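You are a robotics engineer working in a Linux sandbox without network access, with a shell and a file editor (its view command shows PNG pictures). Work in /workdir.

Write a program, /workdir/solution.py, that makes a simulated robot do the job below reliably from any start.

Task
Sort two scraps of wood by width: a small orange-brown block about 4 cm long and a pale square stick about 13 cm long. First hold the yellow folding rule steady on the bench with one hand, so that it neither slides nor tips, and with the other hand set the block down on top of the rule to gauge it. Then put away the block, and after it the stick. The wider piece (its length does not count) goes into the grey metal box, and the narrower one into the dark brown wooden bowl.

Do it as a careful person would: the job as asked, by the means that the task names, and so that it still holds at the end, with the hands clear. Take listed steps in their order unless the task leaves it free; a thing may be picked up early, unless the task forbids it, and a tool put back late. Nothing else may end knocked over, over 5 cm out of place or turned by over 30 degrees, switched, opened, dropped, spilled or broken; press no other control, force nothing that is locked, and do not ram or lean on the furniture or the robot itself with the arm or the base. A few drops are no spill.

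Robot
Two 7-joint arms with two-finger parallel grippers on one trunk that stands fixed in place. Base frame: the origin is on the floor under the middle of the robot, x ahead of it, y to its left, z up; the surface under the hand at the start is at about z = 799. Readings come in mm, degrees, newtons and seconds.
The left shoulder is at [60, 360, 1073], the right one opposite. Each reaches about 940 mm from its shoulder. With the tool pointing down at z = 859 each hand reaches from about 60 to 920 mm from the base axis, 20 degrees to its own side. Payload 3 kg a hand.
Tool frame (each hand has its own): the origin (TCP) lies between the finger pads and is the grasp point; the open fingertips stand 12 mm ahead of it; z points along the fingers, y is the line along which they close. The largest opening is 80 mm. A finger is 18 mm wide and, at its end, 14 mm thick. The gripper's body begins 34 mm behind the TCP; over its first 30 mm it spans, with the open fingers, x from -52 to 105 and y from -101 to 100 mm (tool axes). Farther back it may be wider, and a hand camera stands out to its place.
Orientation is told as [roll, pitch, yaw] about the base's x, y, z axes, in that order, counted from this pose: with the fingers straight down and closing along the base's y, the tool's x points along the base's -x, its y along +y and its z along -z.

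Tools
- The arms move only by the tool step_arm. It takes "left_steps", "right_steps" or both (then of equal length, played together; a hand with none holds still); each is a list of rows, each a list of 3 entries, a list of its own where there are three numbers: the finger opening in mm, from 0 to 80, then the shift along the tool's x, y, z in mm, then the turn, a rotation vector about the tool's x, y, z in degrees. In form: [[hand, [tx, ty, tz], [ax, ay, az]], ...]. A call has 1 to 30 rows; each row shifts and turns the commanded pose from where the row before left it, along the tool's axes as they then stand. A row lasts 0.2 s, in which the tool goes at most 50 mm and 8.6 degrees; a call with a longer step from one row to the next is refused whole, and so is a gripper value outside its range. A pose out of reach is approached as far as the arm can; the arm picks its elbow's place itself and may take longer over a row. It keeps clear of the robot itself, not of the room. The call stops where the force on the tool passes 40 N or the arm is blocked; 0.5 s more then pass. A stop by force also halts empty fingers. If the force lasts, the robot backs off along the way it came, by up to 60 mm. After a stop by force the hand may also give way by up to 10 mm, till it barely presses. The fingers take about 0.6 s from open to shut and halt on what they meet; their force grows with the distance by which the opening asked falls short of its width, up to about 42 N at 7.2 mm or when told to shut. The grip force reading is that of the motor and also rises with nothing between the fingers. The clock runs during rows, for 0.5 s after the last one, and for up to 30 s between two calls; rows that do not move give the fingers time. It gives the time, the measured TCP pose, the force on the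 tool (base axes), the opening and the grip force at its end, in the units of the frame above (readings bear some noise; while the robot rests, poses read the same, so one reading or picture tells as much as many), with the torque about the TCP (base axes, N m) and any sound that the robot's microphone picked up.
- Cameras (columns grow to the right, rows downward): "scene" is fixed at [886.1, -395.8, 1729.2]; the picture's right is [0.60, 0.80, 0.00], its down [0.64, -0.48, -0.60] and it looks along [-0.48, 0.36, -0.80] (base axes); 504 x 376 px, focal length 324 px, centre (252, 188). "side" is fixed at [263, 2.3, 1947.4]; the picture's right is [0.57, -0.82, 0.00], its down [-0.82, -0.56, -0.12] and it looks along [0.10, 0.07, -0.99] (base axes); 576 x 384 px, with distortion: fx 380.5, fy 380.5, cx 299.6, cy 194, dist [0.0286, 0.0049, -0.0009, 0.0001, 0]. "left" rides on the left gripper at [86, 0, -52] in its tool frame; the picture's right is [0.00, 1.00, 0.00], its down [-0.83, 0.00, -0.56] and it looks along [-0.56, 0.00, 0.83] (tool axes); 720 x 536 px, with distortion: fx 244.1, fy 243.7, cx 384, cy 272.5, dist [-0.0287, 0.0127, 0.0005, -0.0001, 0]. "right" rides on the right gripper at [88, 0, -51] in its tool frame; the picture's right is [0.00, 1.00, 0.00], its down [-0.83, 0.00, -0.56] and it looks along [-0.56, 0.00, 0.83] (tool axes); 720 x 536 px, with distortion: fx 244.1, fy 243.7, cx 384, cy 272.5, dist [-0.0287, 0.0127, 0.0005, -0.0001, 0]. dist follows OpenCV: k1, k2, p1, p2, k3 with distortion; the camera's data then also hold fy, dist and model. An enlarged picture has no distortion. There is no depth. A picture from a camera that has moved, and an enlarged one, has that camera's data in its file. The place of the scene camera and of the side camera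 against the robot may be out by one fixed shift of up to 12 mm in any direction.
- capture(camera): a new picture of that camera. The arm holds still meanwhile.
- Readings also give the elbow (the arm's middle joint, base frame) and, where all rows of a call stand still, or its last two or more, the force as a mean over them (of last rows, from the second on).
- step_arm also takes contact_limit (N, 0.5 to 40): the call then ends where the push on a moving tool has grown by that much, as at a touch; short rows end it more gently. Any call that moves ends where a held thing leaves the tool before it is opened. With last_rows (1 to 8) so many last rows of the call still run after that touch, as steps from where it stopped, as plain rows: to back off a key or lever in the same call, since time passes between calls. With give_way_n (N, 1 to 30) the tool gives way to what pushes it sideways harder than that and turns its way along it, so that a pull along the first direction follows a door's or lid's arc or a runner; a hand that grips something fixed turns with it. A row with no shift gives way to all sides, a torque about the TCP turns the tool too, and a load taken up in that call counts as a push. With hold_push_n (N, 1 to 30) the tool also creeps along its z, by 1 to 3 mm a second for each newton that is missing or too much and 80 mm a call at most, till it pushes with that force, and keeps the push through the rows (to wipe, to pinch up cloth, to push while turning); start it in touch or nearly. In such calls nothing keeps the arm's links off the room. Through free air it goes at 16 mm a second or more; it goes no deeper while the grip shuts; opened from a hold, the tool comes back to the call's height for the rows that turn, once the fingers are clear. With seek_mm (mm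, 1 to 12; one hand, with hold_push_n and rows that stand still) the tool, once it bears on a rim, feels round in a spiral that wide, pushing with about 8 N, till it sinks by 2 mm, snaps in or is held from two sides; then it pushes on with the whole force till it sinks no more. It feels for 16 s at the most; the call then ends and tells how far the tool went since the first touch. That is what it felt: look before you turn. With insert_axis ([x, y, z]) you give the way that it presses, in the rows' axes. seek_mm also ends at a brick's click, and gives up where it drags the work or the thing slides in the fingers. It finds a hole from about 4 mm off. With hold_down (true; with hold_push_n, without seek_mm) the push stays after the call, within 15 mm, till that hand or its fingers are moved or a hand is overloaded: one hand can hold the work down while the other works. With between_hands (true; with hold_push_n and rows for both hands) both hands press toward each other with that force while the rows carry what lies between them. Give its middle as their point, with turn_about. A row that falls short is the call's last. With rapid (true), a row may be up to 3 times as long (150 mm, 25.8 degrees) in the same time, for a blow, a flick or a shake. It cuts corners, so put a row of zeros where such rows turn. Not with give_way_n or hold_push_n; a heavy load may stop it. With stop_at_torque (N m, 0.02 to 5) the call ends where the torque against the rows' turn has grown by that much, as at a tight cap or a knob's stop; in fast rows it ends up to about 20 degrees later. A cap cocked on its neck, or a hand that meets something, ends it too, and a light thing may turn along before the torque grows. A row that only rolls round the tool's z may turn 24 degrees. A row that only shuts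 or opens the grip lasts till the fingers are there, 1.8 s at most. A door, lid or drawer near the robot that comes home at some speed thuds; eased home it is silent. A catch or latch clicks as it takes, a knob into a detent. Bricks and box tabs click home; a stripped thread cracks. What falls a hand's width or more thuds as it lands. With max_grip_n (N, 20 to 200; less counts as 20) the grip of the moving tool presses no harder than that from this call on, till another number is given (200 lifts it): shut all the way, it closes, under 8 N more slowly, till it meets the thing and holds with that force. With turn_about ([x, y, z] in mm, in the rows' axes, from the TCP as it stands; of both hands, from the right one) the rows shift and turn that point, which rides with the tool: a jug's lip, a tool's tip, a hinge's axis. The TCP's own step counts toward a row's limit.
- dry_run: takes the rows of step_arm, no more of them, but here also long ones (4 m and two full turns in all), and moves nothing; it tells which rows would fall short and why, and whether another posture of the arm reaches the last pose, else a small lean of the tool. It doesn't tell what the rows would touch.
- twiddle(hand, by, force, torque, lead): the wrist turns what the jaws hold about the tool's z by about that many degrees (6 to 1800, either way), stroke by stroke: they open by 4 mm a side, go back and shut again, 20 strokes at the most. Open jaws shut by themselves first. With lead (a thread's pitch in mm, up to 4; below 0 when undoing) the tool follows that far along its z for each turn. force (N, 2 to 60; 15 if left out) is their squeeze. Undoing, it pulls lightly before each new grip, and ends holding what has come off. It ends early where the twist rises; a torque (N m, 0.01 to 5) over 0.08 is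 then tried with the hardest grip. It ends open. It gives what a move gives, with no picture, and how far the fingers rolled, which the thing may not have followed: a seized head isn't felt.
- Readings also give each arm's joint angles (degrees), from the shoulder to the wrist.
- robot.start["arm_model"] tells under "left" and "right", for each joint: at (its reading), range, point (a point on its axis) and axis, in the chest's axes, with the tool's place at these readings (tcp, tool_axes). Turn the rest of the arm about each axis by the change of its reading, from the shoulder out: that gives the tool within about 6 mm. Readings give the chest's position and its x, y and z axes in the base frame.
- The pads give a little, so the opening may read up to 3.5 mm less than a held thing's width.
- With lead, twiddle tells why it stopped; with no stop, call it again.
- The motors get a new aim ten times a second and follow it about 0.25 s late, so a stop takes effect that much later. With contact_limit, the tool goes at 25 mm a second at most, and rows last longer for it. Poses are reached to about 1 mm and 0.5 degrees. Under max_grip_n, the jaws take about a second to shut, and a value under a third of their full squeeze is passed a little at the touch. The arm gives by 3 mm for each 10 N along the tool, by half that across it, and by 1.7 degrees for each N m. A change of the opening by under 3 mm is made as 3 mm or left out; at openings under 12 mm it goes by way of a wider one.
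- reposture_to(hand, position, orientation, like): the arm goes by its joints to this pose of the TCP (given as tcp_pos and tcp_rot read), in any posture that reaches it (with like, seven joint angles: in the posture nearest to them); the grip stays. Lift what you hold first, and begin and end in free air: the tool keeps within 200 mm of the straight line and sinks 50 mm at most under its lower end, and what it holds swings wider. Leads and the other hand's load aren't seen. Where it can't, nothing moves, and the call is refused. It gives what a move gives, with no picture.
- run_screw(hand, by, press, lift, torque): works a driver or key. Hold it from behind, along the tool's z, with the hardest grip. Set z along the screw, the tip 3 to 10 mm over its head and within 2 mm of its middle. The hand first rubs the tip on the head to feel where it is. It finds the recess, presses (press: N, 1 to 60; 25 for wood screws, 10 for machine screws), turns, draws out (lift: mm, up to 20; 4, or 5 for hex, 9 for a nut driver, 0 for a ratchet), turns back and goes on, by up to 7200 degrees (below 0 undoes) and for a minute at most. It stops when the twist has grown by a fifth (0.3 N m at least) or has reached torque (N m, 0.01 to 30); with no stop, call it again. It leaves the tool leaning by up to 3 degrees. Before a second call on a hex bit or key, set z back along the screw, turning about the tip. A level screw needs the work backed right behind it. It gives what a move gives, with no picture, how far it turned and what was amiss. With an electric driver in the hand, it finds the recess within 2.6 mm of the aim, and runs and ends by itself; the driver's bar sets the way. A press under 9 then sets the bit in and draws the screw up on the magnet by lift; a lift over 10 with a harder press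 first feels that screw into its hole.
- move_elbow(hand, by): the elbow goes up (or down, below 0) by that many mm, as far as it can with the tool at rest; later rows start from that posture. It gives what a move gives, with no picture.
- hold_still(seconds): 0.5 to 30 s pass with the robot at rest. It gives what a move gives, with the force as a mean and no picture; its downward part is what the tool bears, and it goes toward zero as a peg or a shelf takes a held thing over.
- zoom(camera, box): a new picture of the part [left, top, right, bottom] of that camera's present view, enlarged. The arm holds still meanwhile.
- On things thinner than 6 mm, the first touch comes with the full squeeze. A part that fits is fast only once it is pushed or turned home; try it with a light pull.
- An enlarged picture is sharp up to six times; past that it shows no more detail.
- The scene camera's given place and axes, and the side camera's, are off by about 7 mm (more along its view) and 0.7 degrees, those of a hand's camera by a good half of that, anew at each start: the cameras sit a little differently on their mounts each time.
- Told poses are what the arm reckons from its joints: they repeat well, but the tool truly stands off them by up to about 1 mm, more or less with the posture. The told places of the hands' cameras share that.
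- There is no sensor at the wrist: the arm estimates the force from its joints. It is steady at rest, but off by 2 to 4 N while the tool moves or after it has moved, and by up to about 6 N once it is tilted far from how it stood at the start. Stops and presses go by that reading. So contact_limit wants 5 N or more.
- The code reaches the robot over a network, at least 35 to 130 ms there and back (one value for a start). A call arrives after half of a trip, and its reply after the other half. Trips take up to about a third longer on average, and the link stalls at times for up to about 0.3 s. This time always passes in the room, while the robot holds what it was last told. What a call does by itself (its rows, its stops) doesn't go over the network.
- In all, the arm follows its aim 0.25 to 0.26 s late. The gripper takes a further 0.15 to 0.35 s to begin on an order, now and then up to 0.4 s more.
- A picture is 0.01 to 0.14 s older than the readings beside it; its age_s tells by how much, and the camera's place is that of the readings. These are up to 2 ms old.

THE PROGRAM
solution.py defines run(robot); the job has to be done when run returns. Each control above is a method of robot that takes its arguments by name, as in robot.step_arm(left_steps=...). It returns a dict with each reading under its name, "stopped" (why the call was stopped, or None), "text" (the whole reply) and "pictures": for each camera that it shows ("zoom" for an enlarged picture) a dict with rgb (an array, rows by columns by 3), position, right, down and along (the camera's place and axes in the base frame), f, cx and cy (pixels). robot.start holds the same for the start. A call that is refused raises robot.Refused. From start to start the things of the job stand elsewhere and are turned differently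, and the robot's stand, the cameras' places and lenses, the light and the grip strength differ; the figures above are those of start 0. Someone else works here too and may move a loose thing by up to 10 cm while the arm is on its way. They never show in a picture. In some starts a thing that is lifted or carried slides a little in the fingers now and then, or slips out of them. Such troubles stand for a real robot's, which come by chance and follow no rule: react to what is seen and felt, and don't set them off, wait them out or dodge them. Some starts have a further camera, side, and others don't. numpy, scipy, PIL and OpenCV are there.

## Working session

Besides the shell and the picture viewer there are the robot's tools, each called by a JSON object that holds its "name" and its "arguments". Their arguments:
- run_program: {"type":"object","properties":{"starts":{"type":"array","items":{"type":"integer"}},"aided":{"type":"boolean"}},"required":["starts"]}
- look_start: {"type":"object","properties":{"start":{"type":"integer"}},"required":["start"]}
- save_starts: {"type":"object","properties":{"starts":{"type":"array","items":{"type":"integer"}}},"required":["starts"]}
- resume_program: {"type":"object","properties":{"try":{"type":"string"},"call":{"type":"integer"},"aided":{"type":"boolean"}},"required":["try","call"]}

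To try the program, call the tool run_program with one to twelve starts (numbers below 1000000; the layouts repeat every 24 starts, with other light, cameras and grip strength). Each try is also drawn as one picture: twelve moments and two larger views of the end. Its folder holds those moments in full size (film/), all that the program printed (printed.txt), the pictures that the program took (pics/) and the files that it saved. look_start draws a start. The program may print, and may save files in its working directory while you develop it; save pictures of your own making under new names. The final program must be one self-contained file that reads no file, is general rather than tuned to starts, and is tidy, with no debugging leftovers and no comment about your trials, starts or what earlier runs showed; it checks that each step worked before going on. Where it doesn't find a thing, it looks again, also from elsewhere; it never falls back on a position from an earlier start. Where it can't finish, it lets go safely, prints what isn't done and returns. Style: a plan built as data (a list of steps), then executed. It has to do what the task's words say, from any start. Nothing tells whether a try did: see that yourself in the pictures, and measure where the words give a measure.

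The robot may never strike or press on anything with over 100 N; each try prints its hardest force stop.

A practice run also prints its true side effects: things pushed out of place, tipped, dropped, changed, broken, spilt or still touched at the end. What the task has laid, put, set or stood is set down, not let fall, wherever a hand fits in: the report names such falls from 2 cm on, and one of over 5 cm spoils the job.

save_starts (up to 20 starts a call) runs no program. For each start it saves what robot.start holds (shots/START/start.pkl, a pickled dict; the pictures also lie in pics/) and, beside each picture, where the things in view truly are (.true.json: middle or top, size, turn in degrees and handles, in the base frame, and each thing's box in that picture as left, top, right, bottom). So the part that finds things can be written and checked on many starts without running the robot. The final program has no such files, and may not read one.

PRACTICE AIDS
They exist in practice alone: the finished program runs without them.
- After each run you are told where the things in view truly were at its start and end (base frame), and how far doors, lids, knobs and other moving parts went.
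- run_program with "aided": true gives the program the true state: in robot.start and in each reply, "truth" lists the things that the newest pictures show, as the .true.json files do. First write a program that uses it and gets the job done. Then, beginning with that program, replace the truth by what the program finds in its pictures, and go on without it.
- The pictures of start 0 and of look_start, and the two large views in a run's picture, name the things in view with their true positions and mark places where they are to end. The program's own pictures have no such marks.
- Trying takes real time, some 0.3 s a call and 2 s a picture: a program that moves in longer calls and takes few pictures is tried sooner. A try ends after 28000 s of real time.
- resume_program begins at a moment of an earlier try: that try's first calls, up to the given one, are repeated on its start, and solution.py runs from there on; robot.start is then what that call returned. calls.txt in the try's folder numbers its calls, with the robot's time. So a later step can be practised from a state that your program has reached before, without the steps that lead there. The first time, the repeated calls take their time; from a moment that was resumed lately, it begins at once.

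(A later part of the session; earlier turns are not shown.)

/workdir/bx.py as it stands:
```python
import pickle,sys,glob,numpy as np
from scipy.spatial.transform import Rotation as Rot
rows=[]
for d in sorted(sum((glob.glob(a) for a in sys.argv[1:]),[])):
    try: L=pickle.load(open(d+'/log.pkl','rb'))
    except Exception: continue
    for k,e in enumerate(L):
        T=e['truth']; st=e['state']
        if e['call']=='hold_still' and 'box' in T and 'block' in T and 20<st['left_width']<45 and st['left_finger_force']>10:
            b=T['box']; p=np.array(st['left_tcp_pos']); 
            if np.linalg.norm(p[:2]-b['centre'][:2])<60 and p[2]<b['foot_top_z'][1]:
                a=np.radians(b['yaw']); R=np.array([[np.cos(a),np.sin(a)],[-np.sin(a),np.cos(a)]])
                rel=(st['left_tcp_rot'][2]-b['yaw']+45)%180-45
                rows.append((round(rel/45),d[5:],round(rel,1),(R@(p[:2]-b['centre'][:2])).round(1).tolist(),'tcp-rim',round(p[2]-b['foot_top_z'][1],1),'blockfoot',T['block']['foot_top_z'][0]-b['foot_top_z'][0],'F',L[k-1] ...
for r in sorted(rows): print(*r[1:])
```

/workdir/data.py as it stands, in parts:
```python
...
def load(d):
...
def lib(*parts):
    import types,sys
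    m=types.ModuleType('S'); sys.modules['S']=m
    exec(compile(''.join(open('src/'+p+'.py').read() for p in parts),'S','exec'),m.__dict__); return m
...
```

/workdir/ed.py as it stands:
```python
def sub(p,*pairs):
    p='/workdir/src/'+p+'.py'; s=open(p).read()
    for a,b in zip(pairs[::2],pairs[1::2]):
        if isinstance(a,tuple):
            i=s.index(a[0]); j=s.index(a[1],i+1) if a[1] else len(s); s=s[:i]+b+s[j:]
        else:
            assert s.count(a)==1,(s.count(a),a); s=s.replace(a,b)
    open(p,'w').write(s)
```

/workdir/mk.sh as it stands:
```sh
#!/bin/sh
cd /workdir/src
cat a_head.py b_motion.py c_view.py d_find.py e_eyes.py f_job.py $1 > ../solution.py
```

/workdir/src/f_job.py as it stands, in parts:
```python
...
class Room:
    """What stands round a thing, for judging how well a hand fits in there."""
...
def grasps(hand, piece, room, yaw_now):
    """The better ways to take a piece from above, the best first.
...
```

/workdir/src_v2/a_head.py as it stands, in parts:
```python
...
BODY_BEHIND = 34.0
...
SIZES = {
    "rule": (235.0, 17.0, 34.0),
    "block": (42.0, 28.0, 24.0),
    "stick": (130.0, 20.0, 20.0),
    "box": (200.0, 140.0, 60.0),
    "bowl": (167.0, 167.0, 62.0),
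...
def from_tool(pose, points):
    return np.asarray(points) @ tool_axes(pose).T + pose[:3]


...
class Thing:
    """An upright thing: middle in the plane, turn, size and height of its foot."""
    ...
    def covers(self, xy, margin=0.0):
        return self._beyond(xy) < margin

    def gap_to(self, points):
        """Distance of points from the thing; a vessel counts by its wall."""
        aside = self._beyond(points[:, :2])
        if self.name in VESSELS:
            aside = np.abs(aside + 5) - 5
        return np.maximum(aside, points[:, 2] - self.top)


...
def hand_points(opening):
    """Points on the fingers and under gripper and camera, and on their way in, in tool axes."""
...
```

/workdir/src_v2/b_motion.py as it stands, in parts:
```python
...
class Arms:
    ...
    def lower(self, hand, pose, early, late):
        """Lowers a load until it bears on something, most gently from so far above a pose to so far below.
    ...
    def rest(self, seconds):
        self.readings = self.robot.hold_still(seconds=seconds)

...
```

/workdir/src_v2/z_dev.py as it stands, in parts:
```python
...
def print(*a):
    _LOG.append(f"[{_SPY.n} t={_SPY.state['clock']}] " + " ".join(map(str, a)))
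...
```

```bash
cd /workdir && python - <<'E'
from ed import sub
sub('f_job',
'''        on_rim = self.things[vessel].top - BODY_BEHIND
        rest[2] = max(rest[2], on_rim)
        if not arms.lower(hand, rest, early=8.0, late=rest[2] - on_rim + 5) or arms.pose(hand)[2] > rest[2] + 20:
''',
'''        lowest = self.things[vessel].top + RIM_ROOM - BODY_BEHIND
        rest[2] = max(rest[2], lowest)
        arms.lower(hand, rest, early=8.0, late=rest[2] - lowest)
        if not -12 < arms.pose(hand)[2] - rest[2] < 20:
''',
'''"""Sets the piece down in the middle of a vessel and sees that it lies there."""''',
'''"""Lowers the piece into a vessel until it bears or the gripper is at the rim, and sees that it lies there."""''')
sub('a_head',
'''# How far down a piece the fingertips reach, and how far from its sides they come down.
GRIP_DEPTH = 17.0
FINGER_ROOM = 8.0
''',
'''# How far down a piece the fingertips reach, how far from its sides they come down,
# and how far over a vessel's rim the gripper's body stays.
GRIP_DEPTH = 17.0
FINGER_ROOM = 8.0
RIM_ROOM = 3.0
''')
sub('z_dev','"every row"))','"every row", "stops so far"))')
E
cat > gp.py <<'E'
import pickle,sys,glob,numpy as np
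from data import lib
S=lib('a_head')
for d in sorted(sum((glob.glob(a) for a in sys.argv[1:]),[])):
    try: L=pickle.load(open(d+'/log.pkl','rb'))
    except Exception: continue
    best={}
    for e in L:
        T=e['truth']; st=e['state']
        for h in S.HANDS:
            pose=np.array(st[h+'_tcp_pos']+st[h+'_tcp_rot']); hp=S.hand_points(round(st[h+'_width'])); P=S.from_tool(pose,hp)
            for n in('box','bowl'):
                if n not in T: continue
                t=S.Thing(n,np.array(T[n]['centre'][:2],float),T[n]['yaw'],S.SIZES[n],T[n]['foot_top_z'][0])
                g=t.gap_to(P); k=(n,'in' if t.covers(pose[:2]) else 'out')
                if g.min()<best.get(k,(12,))[0]: best[k]=(round(g.min(),1),e['n'],hp[g.argmin()].round().tolist(),'dz',round(P[g.argmin(),2]-t.top,1))
    print(d[5:],*[f"{k} {v}" for k,v in best.items() if k[1]=='out' or '-a' in sys.argv])
E
python gp.py 'runs/01*' 'runs/02*' | grep -E "box|bowl" | sed 's/np.float64//g'
```

```text
016_start29 ('box', 'out') ((-1.2), 25, [20.0, 102.0, -34.0], 'dz', (-9.4))
016_start30 ('box', 'out') ((3.4), 88, [112.0, 37.0, -40.0], 'dz', (3.4))
016_start32 ('box', 'out') ((3.5), 76, [85.0, -46.0, -40.0], 'dz', (3.5))
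022_start240013 ('box', 'out') ((2.6), 26, [76.0, -18.0, -40.0], 'dz', (2.6)) ('bowl', 'out') ((7.0), 76, [103.0, 46.0, -40.0], 'dz', (7.0))
022_start240016 ('box', 'out') ((4.9), 26, [112.0, 9.0, -40.0], 'dz', (4.9))
022_start2402 ('bowl', 'out') ((10.4), 38, [112.0, 37.0, -40.0], 'dz', (6.6))
022_start481 ('bowl', 'out') ((6.4), 74, [112.0, 28.0, -40.0], 'dz', (6.4))
022_start491 ('box', 'out') ((8.6), 47, [112.0, -46.0, -40.0], 'dz', (8.6)) ('bowl', 'out') ((10.2), 124, [20.0, 102.0, -34.0], 'dz', (-10.1))
024_start37 ('box', 'out') ((4.4), 46, [76.0, -18.0, -40.0], 'dz', (4.4)) ('bowl', 'out') ((7.3), 129, [85.0, 46.0, -40.0], 'dz', (7.3))
024_start42 ('box', 'out') ((7.3), 29, [-20.0, 102.0, -34.0], 'dz', (-6.2))
026_start59 ('box', 'out') ((7.7), 51, [112.0, -46.0, -65.0], 'dz', (-1.6)) ('bowl', 'out') ((10.2), 120, [20.0, 102.0, -34.0], 'dz', (-10.7))
026_start64 ('box', 'out') ((5.1), 26, [103.0, -46.0, -40.0], 'dz', (5.1))
```

```bash
cd /workdir && sed -n 1,45p runs/016_start29/dev.txt | grep -v -E "search|cal" | cut -c1-190; echo; sed -n 12,36p runs/026_start64/dev.txt | cut -c1-190; cat sh.py; python sh.py 'runs/*' | tail -30
```

```text
[9 t=7.1]   find rule True err [ 1.5 -1. ] yaw -0.4 top -0.7 q 1.33 seen 0.55
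[9 t=7.1]   find block True err [-0.4  1.3] yaw -2.5 top -0.7 q 0.00 seen 0.00
[9 t=7.1]   find stick True err [0.6 0.9] yaw 0.7 top -0.7 q 1.32 seen 1.00
[9 t=7.1]   find box True err [0.4 2.8] yaw 0.0 top -0.7 q 0.00 seen 0.00
[9 t=7.1]   find bowl True err [-0.5  0.6] yaw 0.0 top -0.7 q 1.41 seen 1.00
[13 t=21.9]   confirm block True err [-0.2  0.8] yaw -1.0 top -0.7 q 1.27 seen 1.00
[13 t=21.9]   follow block True err [-0.2  0.8] yaw -1.0 top -0.7 q 1.27 seen 1.00
[13 t=21.9]   confirm box True err [-1.   2.9] yaw -0.1 top -0.7 q 1.46 seen 0.59
[13 t=21.9]   follow box True err [-1.   2.9] yaw -0.1 top -0.7 q 1.46 seen 0.59
[13 t=21.9]   grasps 20 (3.5, [693.5, 226.7, 826.3, 0.0, 0.0, 20.0], 19.0)
[17 t=24.8]   confirm block True err [-0.3  0.6] yaw -0.2 top -0.7 q 1.44 seen 1.00
[17 t=24.8]   follow block True err [-0.3  0.6] yaw -0.2 top -0.7 q 1.44 seen 1.00
[17 t=24.8]   follow box False err [-1.   2.9] yaw -0.1 top -0.7 q 1.38 seen 0.20
[17 t=24.8]   grasps 25 (5.7, [693.6, 226.4, 826.3, 0.0, 0.0, 20.8], 19.0)
[22 t=29.7]   confirm block True err [-0.9  0.5] yaw -0.3 top -0.7 q 1.43 seen 1.00
[28 t=37.7]   took block [-0.5  0.2  0.5 -0.2 -0.1  0. ] 28.1
[29 t=39.3] OK pick_up left block 19.0 {'block': ([694.0, 226.0, 841.0], -159.0, 0)}
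[29 t=39.3]   stances 140 (12.6, [517.0, -188.0, 833.0, 0.0, -15.0, 140.0], [384.0, -75.0, 861.0, 0.0, 0.0, -40.0])
[30 t=39.3]    text left hand would fall short: row 22, 26 (row 22: the arm would meet the other arm; short by 6.0 mm and 1.0 degrees; another posture of the arm reaches the last pose)
[31 t=39.3]    text left hand would fall short: row 22, 23, 24, 25, 26 (row 22: the arm would meet the other arm; short by 67.0 mm and 7.0 degrees; another posture of the arm reaches the las
[37 t=46.8]   confirm rule True err [ 2.8 -0.6] yaw -0.0 top -0.7 q 1.14 seen 0.64
[37 t=46.8]   follow rule True err [ 2.8 -0.6] yaw -0.0 top -0.7 q 1.14 seen 0.64
[37 t=46.8]   follow stick False err [0.6 0.9] yaw 0.7 top -0.7 q 1.12 seen 0.28
[37 t=46.8]   follow bowl False err [-0.5  0.6] yaw 0.0 top -0.7 q 0.65 seen 0.17
[37 t=46.8]   stances 140 (14.6, [516.0, -187.0, 833.0, 0.0, -15.0, 140.0], [383.0, -75.0, 861.0, 0.0, 0.0, -40.0])
[42 t=59.1]   confirm rule True err [ 2.8 -1.3] yaw -0.6 top -0.7 q 1.09 seen 1.00
[42 t=59.1]   follow rule True err [ 2.8 -1.3] yaw -0.6 top -0.7 q 1.09 seen 1.00
[42 t=59.1]   follow stick False err [0.6 0.9] yaw 0.7 top -0.7 q -0.21 seen 0.00
[42 t=59.1]   follow bowl False err [-0.5  0.6] yaw 0.0 top -0.7 q 0.00 seen 0.00
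[42 t=59.1]   stances 140 (9.8, [516.0, -187.0, 833.0, 0.0, -15.0, 139.0], [384.0, -74.0, 861.0, 0.0, 0.0, -41.0])
[47 t=65.2]   confirm rule True err [ 2.7 -0.5] yaw -0.1 top -0.7 q 1.10 seen 1.00
[53 t=73.6]   took rule [-0.3 -0.1 -0.5  0.5 -0.3 -0.1] 16.9
[54 t=75.2]   hold_down [ 5.162e+02 -1.877e+02  8.328e+02  4.000e-01 -1.520e+01  1.395e+02] [-0.8, 0.0, 5.9] [445.0, -128.0, 827.0]
[54 t=75.2] OK hold_rule right {'rule': ([445.0, -128.0, 827.0], 140.0, 0)}
[56 t=76.5]    DROP Error-free first [437. -22. 907.  -0.  -0. -33.]
[57 t=78.7]    MOVED block [437.0, -22.0, 901.0] 147.0 -> [437.0, -23.0, 822.0] 147.0 tilt 0 [436.5, -22.0, 906.8] [516.2, -187.9, 832.9]
[57 t=78.7] Could not set the block down on the rule: the block slipped out of the fingers.
[67 t=99.2] OK recover {}

[9 t=6.5]   find bowl True err [-0.6  0.6] yaw 0.0 top 0.5 q 1.39 seen 1.00
[13 t=22.4]   confirm rule True err [ 1.4 -0.9] yaw -0.2 top 0.5 q 1.34 seen 1.00
[13 t=22.4]   follow rule True err [ 1.4 -0.9] yaw -0.2 top 0.5 q 1.34 seen 1.00
[13 t=22.4]   confirm block True err [ 0.5 -0.2] yaw 0.4 top 0.5 q 1.30 seen 1.00
[13 t=22.4]   follow block True err [ 0.5 -0.2] yaw 0.4 top 0.5 q 1.30 seen 1.00
[13 t=22.4]   confirm box True err [-1.3  0.7] yaw -0.2 top 0.5 q 1.42 seen 0.68
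[13 t=22.4]   follow box True err [-1.3  0.7] yaw -0.2 top 0.5 q 1.42 seen 0.68
[13 t=22.4]   grasps 16 (16.0, [584.8, 257.5, 819.9, 0.0, 0.0, -39.6], 11.7)
[16 t=25.6]    MOVED box [444.0, 315.0, 825.0] 81.0 -> [481.0, 375.0, 825.0] 81.0 tilt 0 [584.9, 257.3, 890.7] [419.9, -430.4, 1090.0]
[17 t=25.6]   follow rule False err [ 1.4 -0.9] yaw -0.2 top 0.5 q 1.14 seen 0.28
[17 t=25.6]   confirm block True err [ 0.1 -0.8] yaw 0.2 top 0.5 q 1.45 seen 1.00
[17 t=25.6]   follow block True err [ 0.1 -0.8] yaw 0.2 top 0.5 q 1.45 seen 1.00
[17 t=25.6]   follow box False err [-66.4  27.7] yaw -0.2 top 0.5 q -0.08 seen 0.00
[17 t=25.6]   grasps 16 (15.5, [585.4, 257.7, 819.9, 0.0, 0.0, -39.8], 11.7)
[23 t=32.2]   confirm block True err [ 0.2 -0.3] yaw 0.0 top 0.5 q 1.39 seen 1.00
[28 t=38.8]   took block [-0.3 -0.4 -0.1 -0.1  0.3 -0.3] 27.0
[29 t=40.3] OK pick_up left block {'block': ([585.0, 257.0, 827.0], 140.0, 0)}
[29 t=40.3]   stances 116 (10.6, [567.0, -6.0, 820.0, 0.0, 30.0, -18.0], [400.0, 49.0, 854.0, 0.0, 0.0, -18.0])
[35 t=48.7]   confirm rule True err [ 2.1 -0.5] yaw -0.3 top 0.5 q 1.15 seen 0.64
[35 t=48.7]   follow rule True err [ 2.1 -0.5] yaw -0.3 top 0.5 q 1.15 seen 0.64
[35 t=48.7]   follow stick False err [0.9 0.3] yaw -0.2 top 0.5 q -0.10 seen 0.00
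[35 t=48.7]   follow box False err [-66.4  27.7] yaw -0.2 top 0.5 q -0.01 seen 0.00
[35 t=48.7]   follow bowl False err [-0.6  0.6] yaw 0.0 top 0.5 q -0.31 seen 0.00
[35 t=48.7]   stances 116 (10.6, [566.0, -6.0, 820.0, 0.0, 30.0, -18.0], [400.0, 49.0, 854.0, 0.0, 0.0, -18.0])
[41 t=55.4]   confirm rule True err [2.2 0. ] yaw 0.2 top 0.5 q 1.20 seen 0.63
import pickle,glob,numpy as np,sys
for d in sorted(glob.glob(sys.argv[1])):
    try: L=pickle.load(open(d+'/log.pkl','rb'))
    except Exception: continue
    L=[e for e in L if e['call']!='dry_run']
    for n in('box','bowl','rule'):
        P=[e for e in L if n in e['truth']]
        for i in range(1,len(P)):
            a,b=P[i-1],P[i]; c=np.array(a['truth'][n]['centre']); m=np.array(b['truth'][n]['centre'])-c
            if np.linalg.norm(m)>6:
                f=lambda e:f"{e['call'][:4]} t={e['state']['clock']} d={min(np.linalg.norm(np.array(e['state'][h+'_tcp_pos'])-c) for h in('left','right')):.0f}"
                print(d[5:],n,m[:2],'|',*[f(e)+' |' for e in P[max(i-3,0):i]],'->',f(b))
004_start11 bowl [7. 0.] | step t=108.8 d=33 | step t=112.1 d=26 | capt t=112.1 d=26 | -> step t=113.6 d=26
004_start5 box [88. -3.] | step t=4.7 d=320 | capt t=4.7 d=320 | capt t=4.7 d=320 | -> step t=8.4 d=211
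005_start15 bowl [33. 42.] | step t=130.0 d=270 | step t=132.4 d=232 | capt t=132.4 d=232 | -> step t=138.1 d=160
005_start15 bowl [-10.   1.] | step t=142.1 d=120 | step t=143.0 d=120 | step t=144.9 d=120 | -> step t=146.9 d=111
007_start16 box [-14. -77.] | capt t=6.9 d=282 | step t=23.6 d=221 | capt t=23.6 d=221 | -> step t=26.9 d=165
016_start31 box [ 10. -58.] | step t=186.1 d=204 | step t=190.2 d=204 | step t=192.5 d=79 | -> step t=195.1 d=79
023_start36 bowl [12. -5.] | capt t=242.2 d=116 | step t=243.3 d=116 | step t=244.3 d=117 | -> step t=247.2 d=99
023_start36 bowl [-4.  4.] | step t=247.2 d=79 | step t=249.7 d=78 | hold t=250.8 d=78 | -> step t=251.9 d=78
023_start36 bowl [-12.   4.] | step t=249.7 d=84 | hold t=250.8 d=84 | step t=251.9 d=84 | -> step t=253.7 d=118
026_start64 box [37. 60.] | capt t=6.5 d=290 | step t=22.4 d=223 | capt t=22.4 d=223 | -> step t=25.6 d=166
```

```bash
cd /workdir && ls shots | head -50 | tr '\n' ' '; ls shots/0 shots/0/pics; cat > t16.py <<'E'
import pickle,glob,json,numpy as np,types,sys
from data import lib
S=lib('a_head','b_motion','c_view','d_find','e_eyes','f_job')
N={"folding rule": "rule", "wood offcut": "block", "ash pen blank": "stick", "offcut tray": "box", "walnut bowl": "bowl"}
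for s in range(20):
    T={}
    for f in glob.glob(f'shots/{s}/**/*.true.json',recursive=True)+glob.glob(f'shots/{480+s}/**/*.true.json',recursive=True):
        J=json.load(open(f)); J=J if isinstance(J,list) else J.get('things',J)
        for t in J:
            if t['name'] in N and N[t['name']] not in T: n=N[t['name']]; T[n]=S.Thing(n,np.array(t['centre'][:2],float),t['yaw'],S.SIZES[n],800.)
    eyes=types.SimpleNamespace(bench=800.,things=T,clutter=lambda xy:np.zeros((1,3)))
    out=[]
    for n,h in(('block','left'),('stick','right')):
        g=S.grasps(h,T[n],S.Room(eyes,n,[]),0.)[0]
        out.append((n,round(float(g.cost),1),(g.pose-[*T[n].xy,800,0,0,0]).round().tolist(),g.opening-g.across))
    print(s,*out)
E
python t16.py > /tmp/a.txt; python - <<'E'
from ed import sub
sub('a_head','aside = np.abs(aside + 5) - 5','aside = np.abs(aside + 3) - 7','a vessel counts by its wall.','a vessel counts by a band round its wall.')
E
python t16.py > /tmp/b.txt; cat /tmp/a.txt; diff /tmp/a.txt /tmp/b.txt
```

```text
0 1 10 11 12 13 14 15 16 17 18 19 2 2400 240000 240001 240002 240003 240004 240005 240006 240007 240008 240009 240010 240011 240012 240013 240014 240015 240016 240017 240018 240019 2401 2402 2403 2404 2405 2406 2407 2408 2409 2410 2411 2412 2413 2414 2415 2416 shots/0:
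pics
start.pkl

shots/0/pics:
000_left.json
000_left.png
000_left.true.json
000_right.json
000_right.png
000_right.true.json
000_scene.json
000_scene.png
000_scene.true.json
000_side.json
000_side.png
000_side.true.json
0 ('block', 1.6, [0.0, 0.0, 19.0, 0.0, 0.0, 34.0], 16.0) ('stick', 3.6, [0.0, 0.0, 17.0, 0.0, 0.0, -52.0], 16.0)
1 ('block', 2.8, [0.0, 0.0, 19.0, 0.0, 0.0, -90.0], 16.0) ('stick', 0.2, [0.0, 0.0, 17.0, 0.0, 0.0, 0.0], 16.0)
2 ('block', 4.0, [0.0, 0.0, 19.0, 0.0, 0.0, -120.0], 16.0) ('stick', 2.7, [0.0, 0.0, 17.0, 0.0, 0.0, 87.0], 16.0)
3 ('block', 2.4, [0.0, 0.0, 19.0, 0.0, 0.0, 38.0], 16.0) ('stick', 1.1, [0.0, 0.0, 17.0, 0.0, 0.0, -14.0], 16.0)
4 ('block', 1.2, [0.0, 0.0, 19.0, 0.0, 0.0, 23.0], 16.0) ('stick', 0.8, [0.0, 0.0, 17.0, 0.0, 0.0, 38.0], 16.0)
5 ('block', 7.7, [5.0, 2.0, 19.0, 0.0, 0.0, 21.0], 16.0) ('stick', 2.3, [0.0, 0.0, 17.0, 0.0, 0.0, 74.0], 16.0)
6 ('block', 1.1, [0.0, 0.0, 19.0, 0.0, 0.0, -33.0], 16.0) ('stick', 3.1, [0.0, 0.0, 17.0, 0.0, 0.0, 94.0], 16.0)
7 ('block', 0.7, [0.0, 0.0, 19.0, 0.0, 0.0, 1.0], 16.0) ('stick', 0.2, [0.0, 0.0, 17.0, 0.0, 0.0, -3.0], 16.0)
8 ('block', 4.3, [0.0, 0.0, 19.0, 0.0, 0.0, 50.0], 16.0) ('stick', 1.9, [0.0, 0.0, 17.0, 0.0, 0.0, 68.0], 16.0)
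9 ('block', 0.2, [0.0, 0.0, 19.0, 0.0, 0.0, 8.0], 16.0) ('stick', 1.0, [0.0, 0.0, 17.0, 0.0, 0.0, -22.0], 16.0)
10 ('block', 2.5, [0.0, 0.0, 19.0, 0.0, 0.0, 33.0], 16.0) ('stick', 2.3, [0.0, 0.0, 17.0, 0.0, 0.0, 79.0], 16.0)
11 ('block', 3.3, [0.0, 0.0, 19.0, 0.0, 0.0, -115.0], 16.0) ('stick', 19.8, [25.0, 40.0, 17.0, 0.0, 0.0, 58.0], 16.0)
12 ('block', 3.1, [0.0, 0.0, 19.0, 0.0, 0.0, -107.0], 16.0) ('stick', 0.6, [0.0, 0.0, 17.0, 0.0, 0.0, -8.0], 16.0)
13 ('block', 20.6, [0.0, 0.0, 22.0, 7.0, 0.0, 2.0], 16.0) ('stick', 1.3, [0.0, 0.0, 17.0, 0.0, 0.0, -24.0], 16.0)
14 ('block', 4.2, [0.0, 0.0, 19.0, 0.0, 0.0, 48.0], 16.0) ('stick', 0.3, [0.0, 0.0, 17.0, 0.0, 0.0, -3.0], 16.0)
15 ('block', 0.4, [0.0, 0.0, 19.0, 0.0, 0.0, -16.0], 16.0) ('stick', 25.1, [5.0, 47.0, 17.0, 0.0, 0.0, -96.0], 16.0)
16 ('block', 16.3, [0.0, 0.0, 24.0, 0.0, 0.0, -40.0], 16.0) ('stick', 3.0, [0.0, 0.0, 17.0, 0.0, 0.0, 95.0], 16.0)
17 ('block', 1.0, [0.0, 0.0, 19.0, 0.0, 0.0, -47.0], 16.0) ('stick', 1.6, [0.0, 0.0, 17.0, 0.0, 0.0, -24.0], 16.0)
18 ('block', 14.9, [-6.0, -8.0, 19.0, 0.0, 0.0, 52.0], 16.0) ('stick', 1.9, [0.0, 0.0, 17.0, 0.0, 0.0, -32.0], 16.0)
19 ('block', 0.8, [0.0, 0.0, 19.0, 0.0, 0.0, -39.0], 16.0) ('stick', 0.3, [0.0, 0.0, 17.0, 0.0, 0.0, 12.0], 16.0)
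6c6
< 5 ('block', 7.7, [5.0, 2.0, 19.0, 0.0, 0.0, 21.0], 16.0) ('stick', 2.3, [0.0, 0.0, 17.0, 0.0, 0.0, 74.0], 16.0)
---
> 5 ('block', 13.0, [9.0, 4.0, 19.0, 0.0, 0.0, 21.0], 16.0) ('stick', 2.3, [0.0, 0.0, 17.0, 0.0, 0.0, 74.0], 16.0)
14c14
< 13 ('block', 20.6, [0.0, 0.0, 22.0, 7.0, 0.0, 2.0], 16.0) ('stick', 1.3, [0.0, 0.0, 17.0, 0.0, 0.0, -24.0], 16.0)
---
> 13 ('block', 21.8, [0.0, 0.0, 24.0, 0.0, 0.0, -88.0], 16.0) ('stick', 1.3, [0.0, 0.0, 17.0, 0.0, 0.0, -24.0], 16.0)
19c19
< 18 ('block', 14.9, [-6.0, -8.0, 19.0, 0.0, 0.0, 52.0], 16.0) ('stick', 1.9, [0.0, 0.0, 17.0, 0.0, 0.0, -32.0], 16.0)
---
> 18 ('block', 20.0, [0.0, 0.0, 22.0, 7.0, 0.0, 52.0], 16.0) ('stick', 1.9, [0.0, 0.0, 17.0, 0.0, 0.0, -32.0], 16.0)
```

```bash
cd /workdir && ./mk.sh z_dev.py && python -c "import solution"
```

```text
(no output)
```

{"name": "run_program", "arguments": {"starts": [60,65,53,61,66], "aided": true}}

```text
start 60: the program ran to its end; ended at 179 s after 142 calls; force stops 0; side effects: none; picture: runs/027_start60/film.png
truly, at the start (base frame, mm): folding rule middle [374.0, -17.0, 810.0], turned -51.0 degrees; wood offcut middle [571.0, -16.0, 805.0], turned 73.0 degrees; offcut tray middle [441.0, 408.0, 823.0], turned -38.0 degrees; ash pen blank middle [572.0, -181.0, 803.0], turned -8.0 degrees; walnut bowl middle [377.0, -385.0, 824.0], turned 15.0 degrees; meter power button middle [631.0, -436.0, 816.0], slid to -0.0 (shut 0.0, open 2.0); moisture meter middle [672.0, -441.0, 804.0], turned -7.0 degrees; oil bottle cap middle [861.0, -372.0, 946.0], turned -97.0 degrees; felt buffer middle [763.0, -305.0, 817.0], turned -97.0 degrees; oak bowl middle [677.0, -577.0, 822.0], turned -97.0 degrees; finishing oil bottle middle [861.0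, -372.0, 872.0], turned -97.0 degrees; oil cup middle [812.0, -452.0, 816.0], turned -97.0 degrees; tailstock lock lever middle [909.0, -107.0, 1022.0], turned to -0.0 degrees (shut 0.0, open 80.0); skew scraper middle [755.0, 209.0, 810.0], turned 81.0 degrees
truly, at the end (base frame, mm): folding rule middle [376.0, -16.0, 810.0], turned -51.0 degrees; wood offcut middle [441.0, 407.0, 809.0], turned 143.0 degrees; offcut tray middle [441.0, 408.0, 823.0], turned -38.0 degrees; ash pen blank middle [376.0, -384.0, 835.0], turned -11.0 degrees; walnut bowl middle [376.0, -385.0, 824.0], turned 14.0 degrees; meter power button middle [631.0, -436.0, 816.0], slid to -0.0 (shut 0.0, open 2.0); moisture meter middle [672.0, -441.0, 804.0], turned -7.0 degrees; paint brush middle [499.0, -677.0, 800.0], turned -95.0 degrees; oak bowl middle [677.0, -577.0, 822.0], turned -97.0 degrees; wax tin lid middle [569.0, -726.0, 825.0], turned -97.0 degrees; wax tin middle [569.0, -726.0, 810.0], turned -97.0 degrees
truly, parts that move: meter power button slides from 0 (shut) to 2 (open) mm: -0 at the start, -0 to -0 on the way, -0 at the end; tailstock lock lever turns from 0 (shut) to 80 (open) degrees: -0 at the start, -0 to -0 on the way, -0 at the end; banjo lock lever turns from 0 (shut) to 70 (open) degrees: -0 at the start, -0 to -0 on the way, -0 at the end

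start 65: the program ran to its end; ended at 175 s after 139 calls; force stops 0; side effects: none; picture: runs/027_start65/film.png
truly, at the start (base frame, mm): folding rule middle [460.0, 32.0, 811.0], turned 145.0 degrees; wood offcut middle [622.0, 114.0, 806.0], turned 133.0 degrees; offcut tray middle [484.0, 394.0, 824.0], turned 145.0 degrees; ash pen blank middle [602.0, -140.0, 804.0], turned 156.0 degrees; walnut bowl middle [483.0, -488.0, 825.0], turned 92.0 degrees; tailstock lock lever middle [912.0, 114.0, 1024.0], turned to -0.0 degrees (shut 0.0, open 80.0); skew scraper middle [693.0, 389.0, 812.0], turned 94.0 degrees; meter power button middle [714.0, -268.0, 817.0], slid to -0.0 (shut 0.0, open 2.0); dovetail scraper middle [762.0, 357.0, 812.0], turned 97.0 degrees; pencil middle [813.0, 130.0, 798.0], turned 92.0 degrees; moisture meter middle [755.0, -263.0, 805.0], turned 6.0 degrees; tailstock quill middle [1000.0, 169.0, 1172.0], slid to 0.0 (shut 0.0, open 75.0); tailstock middle [1010.0, 142.0, 1049.0], slid to 0.0 (shut 0.0, open 380.0); oak bowl middle [790.0, -395.0, 823.0], turned -84.0 degrees; paint brush middle [639.0, -533.0, 801.0], turned -82.0 degrees; tailstock handwheel middle [1012.0, 58.0, 1175.0], turned to 0.0 degrees (shut 0.0, open 9000.0)
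truly, at the end (base frame, mm): folding rule middle [460.0, 32.0, 811.0], turned 144.0 degrees; wood offcut middle [485.0, 394.0, 810.0], turned 145.0 degrees; offcut tray middle [484.0, 394.0, 824.0], turned 145.0 degrees; ash pen blank middle [484.0, -488.0, 836.0], turned 161.0 degrees; walnut bowl middle [483.0, -488.0, 825.0], turned 92.0 degrees; paint brush middle [639.0, -533.0, 801.0], turned -82.0 degrees; skew scraper middle [693.0, 389.0, 812.0], turned 94.0 degrees; wax tin lid middle [718.0, -564.0, 826.0], turned -84.0 degrees; wax tin middle [718.0, -564.0, 811.0], turned -84.0 degrees; meter power button middle [714.0, -268.0, 817.0], slid to -0.0 (shut 0.0, open 2.0); dovetail scraper middle [762.0, 357.0, 812.0], turned 97.0 degrees
truly, parts that move: tailstock lock lever turns from 0 (shut) to 80 (open) degrees: -0 at the start, -0 to -0 on the way, -0 at the end; meter power button slides from 0 (shut) to 2 (open) mm: -0 at the start, -0 to -0 on the way, -0 at the end; tailstock quill slides from 0 (shut) to 75 (open) mm: 0 at the start, 0 to 0 on the way, 0 at the end; tailstock slides from 0 (shut) to 380 (open) mm: 0 at the start, 0 to 0 on the way, 0 at the end; tailstock handwheel turns from 0 (shut) to 9000 (open) degrees: 0 at the start, 0 to 0 on the way, 0 at the end; banjo lock lever turns from 0 (shut) to 70 (open) degrees: -0 at the start, -0 to -0 on the way, -0 at the end

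start 53: the program ran to its end; ended at 168 s after 138 calls; force stops 0; side effects: none; picture: runs/027_start53/film.png
truly, at the start (base frame, mm): folding rule middle [445.0, -128.0, 817.0], turned 140.0 degrees; wood offcut middle [694.0, 226.0, 812.0], turned -159.0 degrees; offcut tray middle [583.0, 391.0, 830.0], turned 78.0 degrees; ash pen blank middle [631.0, -293.0, 810.0], turned -106.0 degrees; walnut bowl middle [458.0, -456.0, 831.0], turned 36.0 degrees; meter power button middle [733.0, -445.0, 823.0], slid to -0.0 (shut 0.0, open 2.0); moisture meter middle [775.0, -447.0, 811.0], turned -4.0 degrees; skew scraper middle [825.0, 206.0, 817.0], turned 84.0 degrees; felt buffer middle [859.0, -307.0, 824.0], turned -94.0 degrees; oil bottle cap middle [960.0, -369.0, 953.0], turned -94.0 degrees; oak bowl middle [786.0, -583.0, 828.0], turned -94.0 degrees
truly, at the end (base frame, mm): folding rule middle [445.0, -128.0, 817.0], turned 140.0 degrees; wood offcut middle [583.0, 391.0, 816.0], turned 168.0 degrees; offcut tray middle [583.0, 391.0, 830.0], turned 78.0 degrees; ash pen blank middle [458.0, -456.0, 841.0], turned -136.0 degrees; walnut bowl middle [458.0, -456.0, 831.0], turned 36.0 degrees; meter power button middle [733.0, -445.0, 823.0], slid to -0.0 (shut 0.0, open 2.0); paint brush middle [614.0, -693.0, 806.0], turned -92.0 degrees; moisture meter middle [775.0, -447.0, 811.0], turned -4.0 degrees
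truly, parts that move: meter power button slides from 0 (shut) to 2 (open) mm: -0 at the start, -0 to -0 on the way, -0 at the end; tailstock lock lever turns from 0 (shut) to 80 (open) degrees: -0 at the start, -0 to -0 on the way, -0 at the end; banjo lock lever turns from 0 (shut) to 70 (open) degrees: -0 at the start, -0 to -0 on the way, -0 at the end

start 61: the program ran to its end; ended at 170 s after 131 calls; force stops 0; side effects: none; picture: runs/027_start61/film.png
truly, at the start (base frame, mm): folding rule middle [369.0, -45.0, 821.0], turned 107.0 degrees; wood offcut middle [612.0, 96.0, 816.0], turned 2.0 degrees; offcut tray middle [560.0, 257.0, 834.0], turned -19.0 degrees; ash pen blank middle [672.0, -189.0, 814.0], turned -24.0 degrees; walnut bowl middle [432.0, -301.0, 835.0], turned -173.0 degrees; felt buffer middle [769.0, -315.0, 828.0], turned -96.0 degrees; meter power button middle [639.0, -448.0, 827.0], slid to -0.0 (shut 0.0, open 2.0); skew scraper middle [752.0, 200.0, 821.0], turned 82.0 degrees; oil bottle cap middle [869.0, -380.0, 957.0], turned -96.0 degrees; moisture meter middle [680.0, -452.0, 815.0], turned -6.0 degrees; tailstock lock lever middle [911.0, -114.0, 1033.0], turned to -0.0 degrees (shut 0.0, open 80.0); banjo lock lever middle [914.0, 356.0, 943.0], turned to -0.0 degrees (shut 0.0, open 70.0); dovetail scraper middle [813.0, 154.0, 821.0], turned 85.0 degrees; finishing oil bottle middle [869.0, -380.0, 883.0], turned -96.0 degrees; pencil middle [818.0, -78.0, 808.0], turned 80.0 degrees; tool rest lock handle middle [990.0, 358.0, 1066.0], turned to -0.0 degrees (shut 0.0, open 50.0)
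truly, at the end (base frame, mm): folding rule middle [370.0, -44.0, 821.0], turned 107.0 degrees; wood offcut middle [561.0, 257.0, 820.0], turned -20.0 degrees; offcut tray middle [560.0, 257.0, 834.0], turned -19.0 degrees; ash pen blank middle [431.0, -301.0, 845.0], turned -3.0 degrees; walnut bowl middle [431.0, -301.0, 835.0], turned -173.0 degrees; meter power button middle [639.0, -448.0, 827.0], slid to -0.0 (shut 0.0, open 2.0); moisture meter middle [680.0, -452.0, 815.0], turned -6.0 degrees; paint brush middle [512.0, -691.0, 810.0], turned -94.0 degrees; oak bowl middle [688.0, -588.0, 832.0], turned -96.0 degrees; wax tin lid middle [582.0, -739.0, 835.0], turned -96.0 degrees; wax tin middle [582.0, -739.0, 821.0], turned -96.0 degrees
truly, parts that move: meter power button slides from 0 (shut) to 2 (open) mm: -0 at the start, -0 to -0 on the way, -0 at the end; tailstock lock lever turns from 0 (shut) to 80 (open) degrees: -0 at the start, -0 to -0 on the way, -0 at the end; banjo lock lever turns from 0 (shut) to 70 (open) degrees: -0 at the start, -0 to -0 on the way, -0 at the end; tool rest lock handle turns from 0 (shut) to 50 (open) degrees: -0 at the start, -0 to -0 on the way, -0 at the end; tailstock slides from 0 (shut) to 380 (open) mm: 0 at the start, 0 to 0 on the way, 0 at the end; tailstock handwheel turns from 0 (shut) to 9000 (open) degrees: 0 at the start, 0 to 0 on the way, 0 at the end; cherry faceplate screw turns from 0 (shut) to 180 (open) degrees: 0 at the start, 0 to 0 on the way, 0 at the end

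start 66: the program ran to its end; ended at 188 s after 134 calls; force stops 0; side effects: none; picture: runs/027_start66/film.png
truly, at the start (base frame, mm): folding rule middle [378.0, 73.0, 820.0], turned -7.0 degrees; wood offcut middle [576.0, 304.0, 815.0], turned 52.0 degrees; offcut tray middle [449.0, 479.0, 833.0], turned 158.0 degrees; ash pen blank middle [572.0, -213.0, 813.0], turned 148.0 degrees; walnut bowl middle [414.0, -541.0, 834.0], turned 128.0 degrees; skew scraper middle [718.0, 305.0, 820.0], turned 88.0 degrees; dovetail scraper middle [783.0, 266.0, 820.0], turned 91.0 degrees; oil bottle cap middle [894.0, -259.0, 956.0], turned -90.0 degrees; meter power button middle [673.0, -350.0, 825.0], slid to -0.0 (shut 0.0, open 2.0); felt buffer middle [789.0, -204.0, 827.0], turned -90.0 degrees; tailstock lock lever middle [909.0, 10.0, 1032.0], turned to -0.0 degrees (shut 0.0, open 80.0); moisture meter middle [714.0, -350.0, 814.0], turned 0.0 degrees; banjo lock lever middle [862.0, 477.0, 942.0], turned to -0.0 degrees (shut 0.0, open 70.0); finishing oil bottle middle [894.0, -259.0, 882.0], turned -90.0 degrees; tailstock handwheel middle [1003.0, -56.0, 1183.0], turned to 0.0 degrees (shut 0.0, open 9000.0); oil cup middle [855.0, -344.0, 825.0], turned -90.0 degrees
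truly, at the end (base frame, mm): folding rule middle [378.0, 74.0, 820.0], turned -7.0 degrees; wood offcut middle [451.0, 478.0, 819.0], turned 158.0 degrees; offcut tray middle [449.0, 479.0, 833.0], turned 158.0 degrees; ash pen blank middle [414.0, -541.0, 844.0], turned 142.0 degrees; walnut bowl middle [414.0, -541.0, 834.0], turned 128.0 degrees; paint brush middle [572.0, -606.0, 809.0], turned -88.0 degrees; meter power button middle [673.0, -350.0, 825.0], slid to -0.0 (shut 0.0, open 2.0); wax tin lid middle [647.0, -646.0, 834.0], turned -90.0 degrees; moisture meter middle [714.0, -350.0, 814.0], turned 0.0 degrees; oak bowl middle [736.0, -485.0, 831.0], turned -90.0 degrees; wax tin middle [647.0, -646.0, 820.0], turned -90.0 degrees; skew scraper middle [718.0, 305.0, 820.0], turned 88.0 degrees
truly, parts that move: meter power button slides from 0 (shut) to 2 (open) mm: -0 at the start, -0 to -0 on the way, -0 at the end; tailstock lock lever turns from 0 (shut) to 80 (open) degrees: -0 at the start, -0 to -0 on the way, -0 at the end; banjo lock lever turns from 0 (shut) to 70 (open) degrees: -0 at the start, -0 to -0 on the way, -0 at the end; tailstock handwheel turns from 0 (shut) to 9000 (open) degrees: 0 at the start, 0 to 0 on the way, 0 at the end
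```

```bash
cd /workdir && python sm.py 'runs/027*' | grep -v stances; python bx.py 'runs/027*'; python gp.py 'runs/027*' -a | sed 's/np.float64//g'; grep -h "lower" runs/027*/dev.txt
```

```text
027_start53 bench 800.1(565) 799.7(676) 800 ev 1.13 1.22 1.13 1.40 1.10 138 t=168.2 DONE dryfail 2
      [91 t=116.7]   lower False [ 0.3 -0.7 -0.3  0.2  0.   0.1]
027_start60 bench 793.3(575) 792.6(672) 793 ev 1.03 1.85 1.20 0.86 1.02 142 t=179.2 DONE dryfail 3
      [94 t=130.1]   lower False [ 0.1 -0.   0.4  0.2  0.4  0.1]
027_start61 bench 803.8(480) 803.5(569) 804 ev 0.88 1.63 1.09 1.43 1.21 131 t=169.6 DONE dryfail 0
      [13 t=22.9]   follow stick True err [0.1 4.7] yaw -5.6 top -0.3 q 1.23 seen 0.45
      [17 t=27.7]   grasps 27 (20.1, [611.1, 94.7, 828.0, 0.0, 0.0, -88.2], 11.7)
      [88 t=124.2]   lower False [-0.1 -0.3  0.  -0.2  0.4 -0.3]
027_start65 bench 794.9(356) 794.5(464) 794 ev 1.09 1.72 0.97 1.20 1.00 139 t=175.3 DONE dryfail 0
      [92 t=125.8]   lower False [ 0.2  0.3  0.   0.1 -0.2  0.1]
027_start66 bench 802.2(552) 802.7(567) 803 ev 1.18 1.64 1.22 0.78 0.66 134 t=187.6 DONE dryfail 0
      [17 t=26.3]   grasps 65 (19.5, [574.9, 303.9, 826.8, 0.0, 0.0, -37.8], 11.7)
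      [90 t=139.2]   lower False [-0.  -0.5 -0.2 -0.1  0.   0.3]
027_start60 0.1 [0.1, 0.4] tcp-rim -30.6 blockfoot 9.0 F [-0.6, -0.8, 2.1] 
027_start61 -0.9 [0.5, -0.2] tcp-rim -31.3 blockfoot 9.0 F [0.0, 0.0, -0.3] 
027_start65 0.2 [-0.0, -0.3] tcp-rim -30.3 blockfoot 11.0 F [-0.6, -1.0, -2.6] 
027_start66 0.5 [-1.4, 0.8] tcp-rim -31.8 blockfoot 8.0 F [-0.4, -0.8, 1.0] 
027_start53 90.1 [-0.8, 0.5] tcp-rim -31.4 blockfoot 9.0 F [0.2, 0.3, 1.8] 
027_start53 ('box', 'out') ((1.1), 26, [20.0, 102.0, -34.0], 'dz', (-7.4)) ('box', 'in') ((2.2), 90, [-20.0, -102.0, -34.0], 'dz', (2.2))
027_start60 ('box', 'in') ((2.9), 93, [-20.0, -71.0, -34.0], 'dz', (2.9))
027_start61 ('box', 'out') ((3.4), 28, [112.0, 46.0, -40.0], 'dz', (3.4)) ('bowl', 'out') ((6.8), 75, [103.0, -46.0, -40.0], 'dz', (6.8)) ('box', 'in') ((2.3), 87, [-20.0, 71.0, -34.0], 'dz', (2.3))
027_start65 ('box', 'in') ((3.3), 91, [20.0, -71.0, -34.0], 'dz', (3.3))
027_start66 ('box', 'out') ((3.5), 26, [112.0, 9.0, -40.0], 'dz', (3.5)) ('box', 'in') ((2.0), 89, [-20.0, 71.0, -34.0], 'dz', (2.0))
[56 t=74.0]   lower True [-0.  -0.3 -0.2  0.  -0.1 -0.1]
[91 t=116.7]   lower False [ 0.3 -0.7 -0.3  0.2  0.   0.1]
[130 t=160.4]   lower True [ 0.1  0.1 -1.8  0.  -0.1 -0.1]
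[58 t=84.1]   lower True [ 0.6  0.1 -0.   0.1  0.   0.1]
[94 t=130.1]   lower False [ 0.1 -0.   0.4  0.2  0.4  0.1]
[134 t=172.3]   lower True [ 0.6  0.7 -1.1  0.   0.1  0. ]
[54 t=77.0]   lower True [-0.4 -0.9 -0.2 -0.2 -0.2  0.1]
[88 t=124.2]   lower False [-0.1 -0.3  0.  -0.2  0.4 -0.3]
[123 t=162.2]   lower True [-0.3  0.2 -1.7  0.1  0.   0.1]
[56 t=79.9]   lower True [ 0.2 -0.   0.   0.  -0.1  0.2]
[92 t=125.8]   lower False [ 0.2  0.3  0.   0.1 -0.2  0.1]
[131 t=168.8]   lower True [ 0.7 -0.1 -1.6 -0.2  0.   0.2]
[53 t=80.5]   lower True [ 0.3 -0.2  0.3  0.   0.1  0.1]
[90 t=139.2]   lower False [-0.  -0.5 -0.2 -0.1  0.   0.3]
[126 t=180.1]   lower True [ 0.5 -0.2 -1.  -0.1  0.1 -0.4]
```

```bash
cd /workdir && ./mk.sh && awk 'length>120{print FILENAME":"FNR": "length": "$0}' src/{a_head,b_motion,c_view,d_find,e_eyes,f_job}.py; python - <<'E'
import ast,re,collections
src=open('/workdir/solution.py').read(); t=ast.parse(src)
names=collections.Counter(re.findall(r'[A-Za-z_]\w*',src))
defs=[]
for n in ast.walk(t):
    if isinstance(n,(ast.FunctionDef,ast.ClassDef)): defs.append(n.name)
    if isinstance(n,(ast.Import,ast.ImportFrom)): defs+= [a.asname or a.name for a in n.names]
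for n in t.body:
    if isinstance(n,ast.Assign):
        defs+=[x.id for x in ast.walk(n.targets[0]) if isinstance(x,ast.Name)]
loads=collections.Counter([n.id for n in ast.walk(t) if isinstance(n,ast.Name) and isinstance(n.ctx,ast.Load)]+[n.attr for n in ast.walk(t) if isinstance(n,ast.Attribute) and isinstance(n.ctx,ast.Load)])
print('unused',[d for d in defs if not loads[d] and not d.startswith('__')])
print('attrs never read',{n.attr for n in ast.walk(t) if isinstance(n,ast.Attribute) and isinstance(n.ctx,ast.Store) and not loads[n.attr]})
for f in ast.walk(t):
    if isinstance(f,ast.FunctionDef):
        st={n.id for n in ast.walk(f) if isinstance(n,ast.Name) and isinstance(n.ctx,ast.Store)}|{a.arg for a in f.args.args}
        ld={n.id for n in ast.walk(f) if isinstance(n,ast.Name) and isinstance(n.ctx,ast.Load)}
        if st-ld-{'_','self'}: print(f.name,st-ld)
print(len(src.split('\n')))
from scipy.spatial import KDTree; import numpy as np
print(KDTree(np.zeros((0,3))).query(np.zeros((2,3)),distance_upper_bound=6.))
E
grep -n -E "MOVED|OK|confirm box|follow box" runs/016_start31/dev.txt | tail -22 | cut -c1-200
```

```text
src/d_find.py:137: 121:     profile = np.mean([sample(view.tones, lines + k * outline.tangents[:, None]) for k in np.linspace(-1, 1, 7)], axis=0)
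src/d_find.py:145: 142:     return outline.pixels + offset[:, None] * outline.normals, seen, seen & crest[rows, best] & (slope[rows, best + 1] > LOOKS[name].faintest)
src/d_find.py:163: 125:         return np.concatenate([(apart / np.sqrt(1 + apart ** 2))[usable], change[:3] / 30, (candidate.size[:2] - usual) / 6])
src/d_find.py:185: 122:     return [(likeness(thing.name, sample(view.tones, pixels)) * view.sees(pixels)).sum() / max(view.sees(pixels).sum(), 1)
src/e_eyes.py:71: 126:         """Whether a view from well above a vessel shows its colour where, after a shove, it would bar the way to a target."""
src/e_eyes.py:85: 124:         near = [thing for thing in self.things.values() if thing.name not in carried and thing.covers(target.xy, 3 * SHOVE)]
src/f_job.py:282: 130:         if abs(self.arms.width(holder) - SIZES["rule"][1]) > 5 or distance(self.arms.pose(holder)[:2], self.stance.hold[:2]) > 10:
unused ['run']
attrs never read set()
1338
(array([inf, inf]), array([0, 0]))
301:[286 t=384.7]   confirm box True err [1.7 0.7] yaw 0.6 top 0.4 q 1.39 seen 0.70
302:[286 t=384.7]   follow box True err [1.7 0.7] yaw 0.6 top 0.4 q 1.39 seen 0.70
306:[290 t=388.0]   confirm box True err [2.  2.4] yaw 0.7 top 0.4 q 1.38 seen 1.00
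307:[290 t=388.0]   follow box True err [2.  2.4] yaw 0.7 top 0.4 q 1.38 seen 1.00
311:[294 t=391.9]   confirm box True err [2.3 2.8] yaw 0.6 top 0.4 q 1.35 seen 0.86
312:[294 t=391.9]   follow box True err [2.3 2.8] yaw 0.6 top 0.4 q 1.35 seen 0.86
318:[298 t=397.5]   follow box True err [-0.4  2.2] yaw 0.4 top 0.4 q 1.42 seen 0.96
323:[302 t=404.7]   confirm box True err [-0.8  2.2] yaw 0.5 top 0.4 q 1.34 seen 1.00
324:[302 t=404.7]   follow box True err [-0.8  2.2] yaw 0.5 top 0.4 q 1.34 seen 1.00
331:[306 t=412.1]   confirm box True err [0.4 1.7] yaw 0.4 top 0.4 q 1.37 seen 1.00
332:[306 t=412.1]   follow box True err [0.4 1.7] yaw 0.4 top 0.4 q 1.37 seen 1.00
337:[311 t=415.4]   confirm box True err [0.  2.4] yaw 0.4 top 0.4 q 1.42 seen 1.00
338:[311 t=415.4]   follow box True err [0.  2.4] yaw 0.4 top 0.4 q 1.42 seen 1.00
339:[314 t=417.8] OK put_in left block box {'block': ([572.0, 222.0, 823.0], 146.0, 0), 'box': ([601.0, 188.0, 837.0], -128.0, 0)}
344:[320 t=423.5]   follow box False err [0.  2.4] yaw 0.4 top 0.4 q 1.45 seen 0.35
351:[324 t=427.1]   follow box False err [0.  2.4] yaw 0.4 top 0.4 q 0.00 seen 0.00
356:[337 t=443.7] OK pick_up right stick 19.0 {'stick': ([660.0, -254.0, 836.0], -4.0, 0)}
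359:[348 t=456.4] OK recover {}
363:[352 t=459.4]   follow box False err [0.  2.4] yaw 0.4 top 0.4 q 1.45 seen 0.33
370:[356 t=462.9]   follow box False err [0.  2.4] yaw 0.4 top 0.4 q 0.00 seen 0.00
375:[369 t=479.5] OK pick_up right stick 19.0 {'stick': ([660.0, -254.0, 836.0], -4.0, 0)}
380:[382 t=495.4] OK put_in right stick bowl {'stick': ([546.0, -450.0, 849.0], -1.0, 0), 'bowl': ([546.0, -450.0, 838.0], 96.0, 0)}
```

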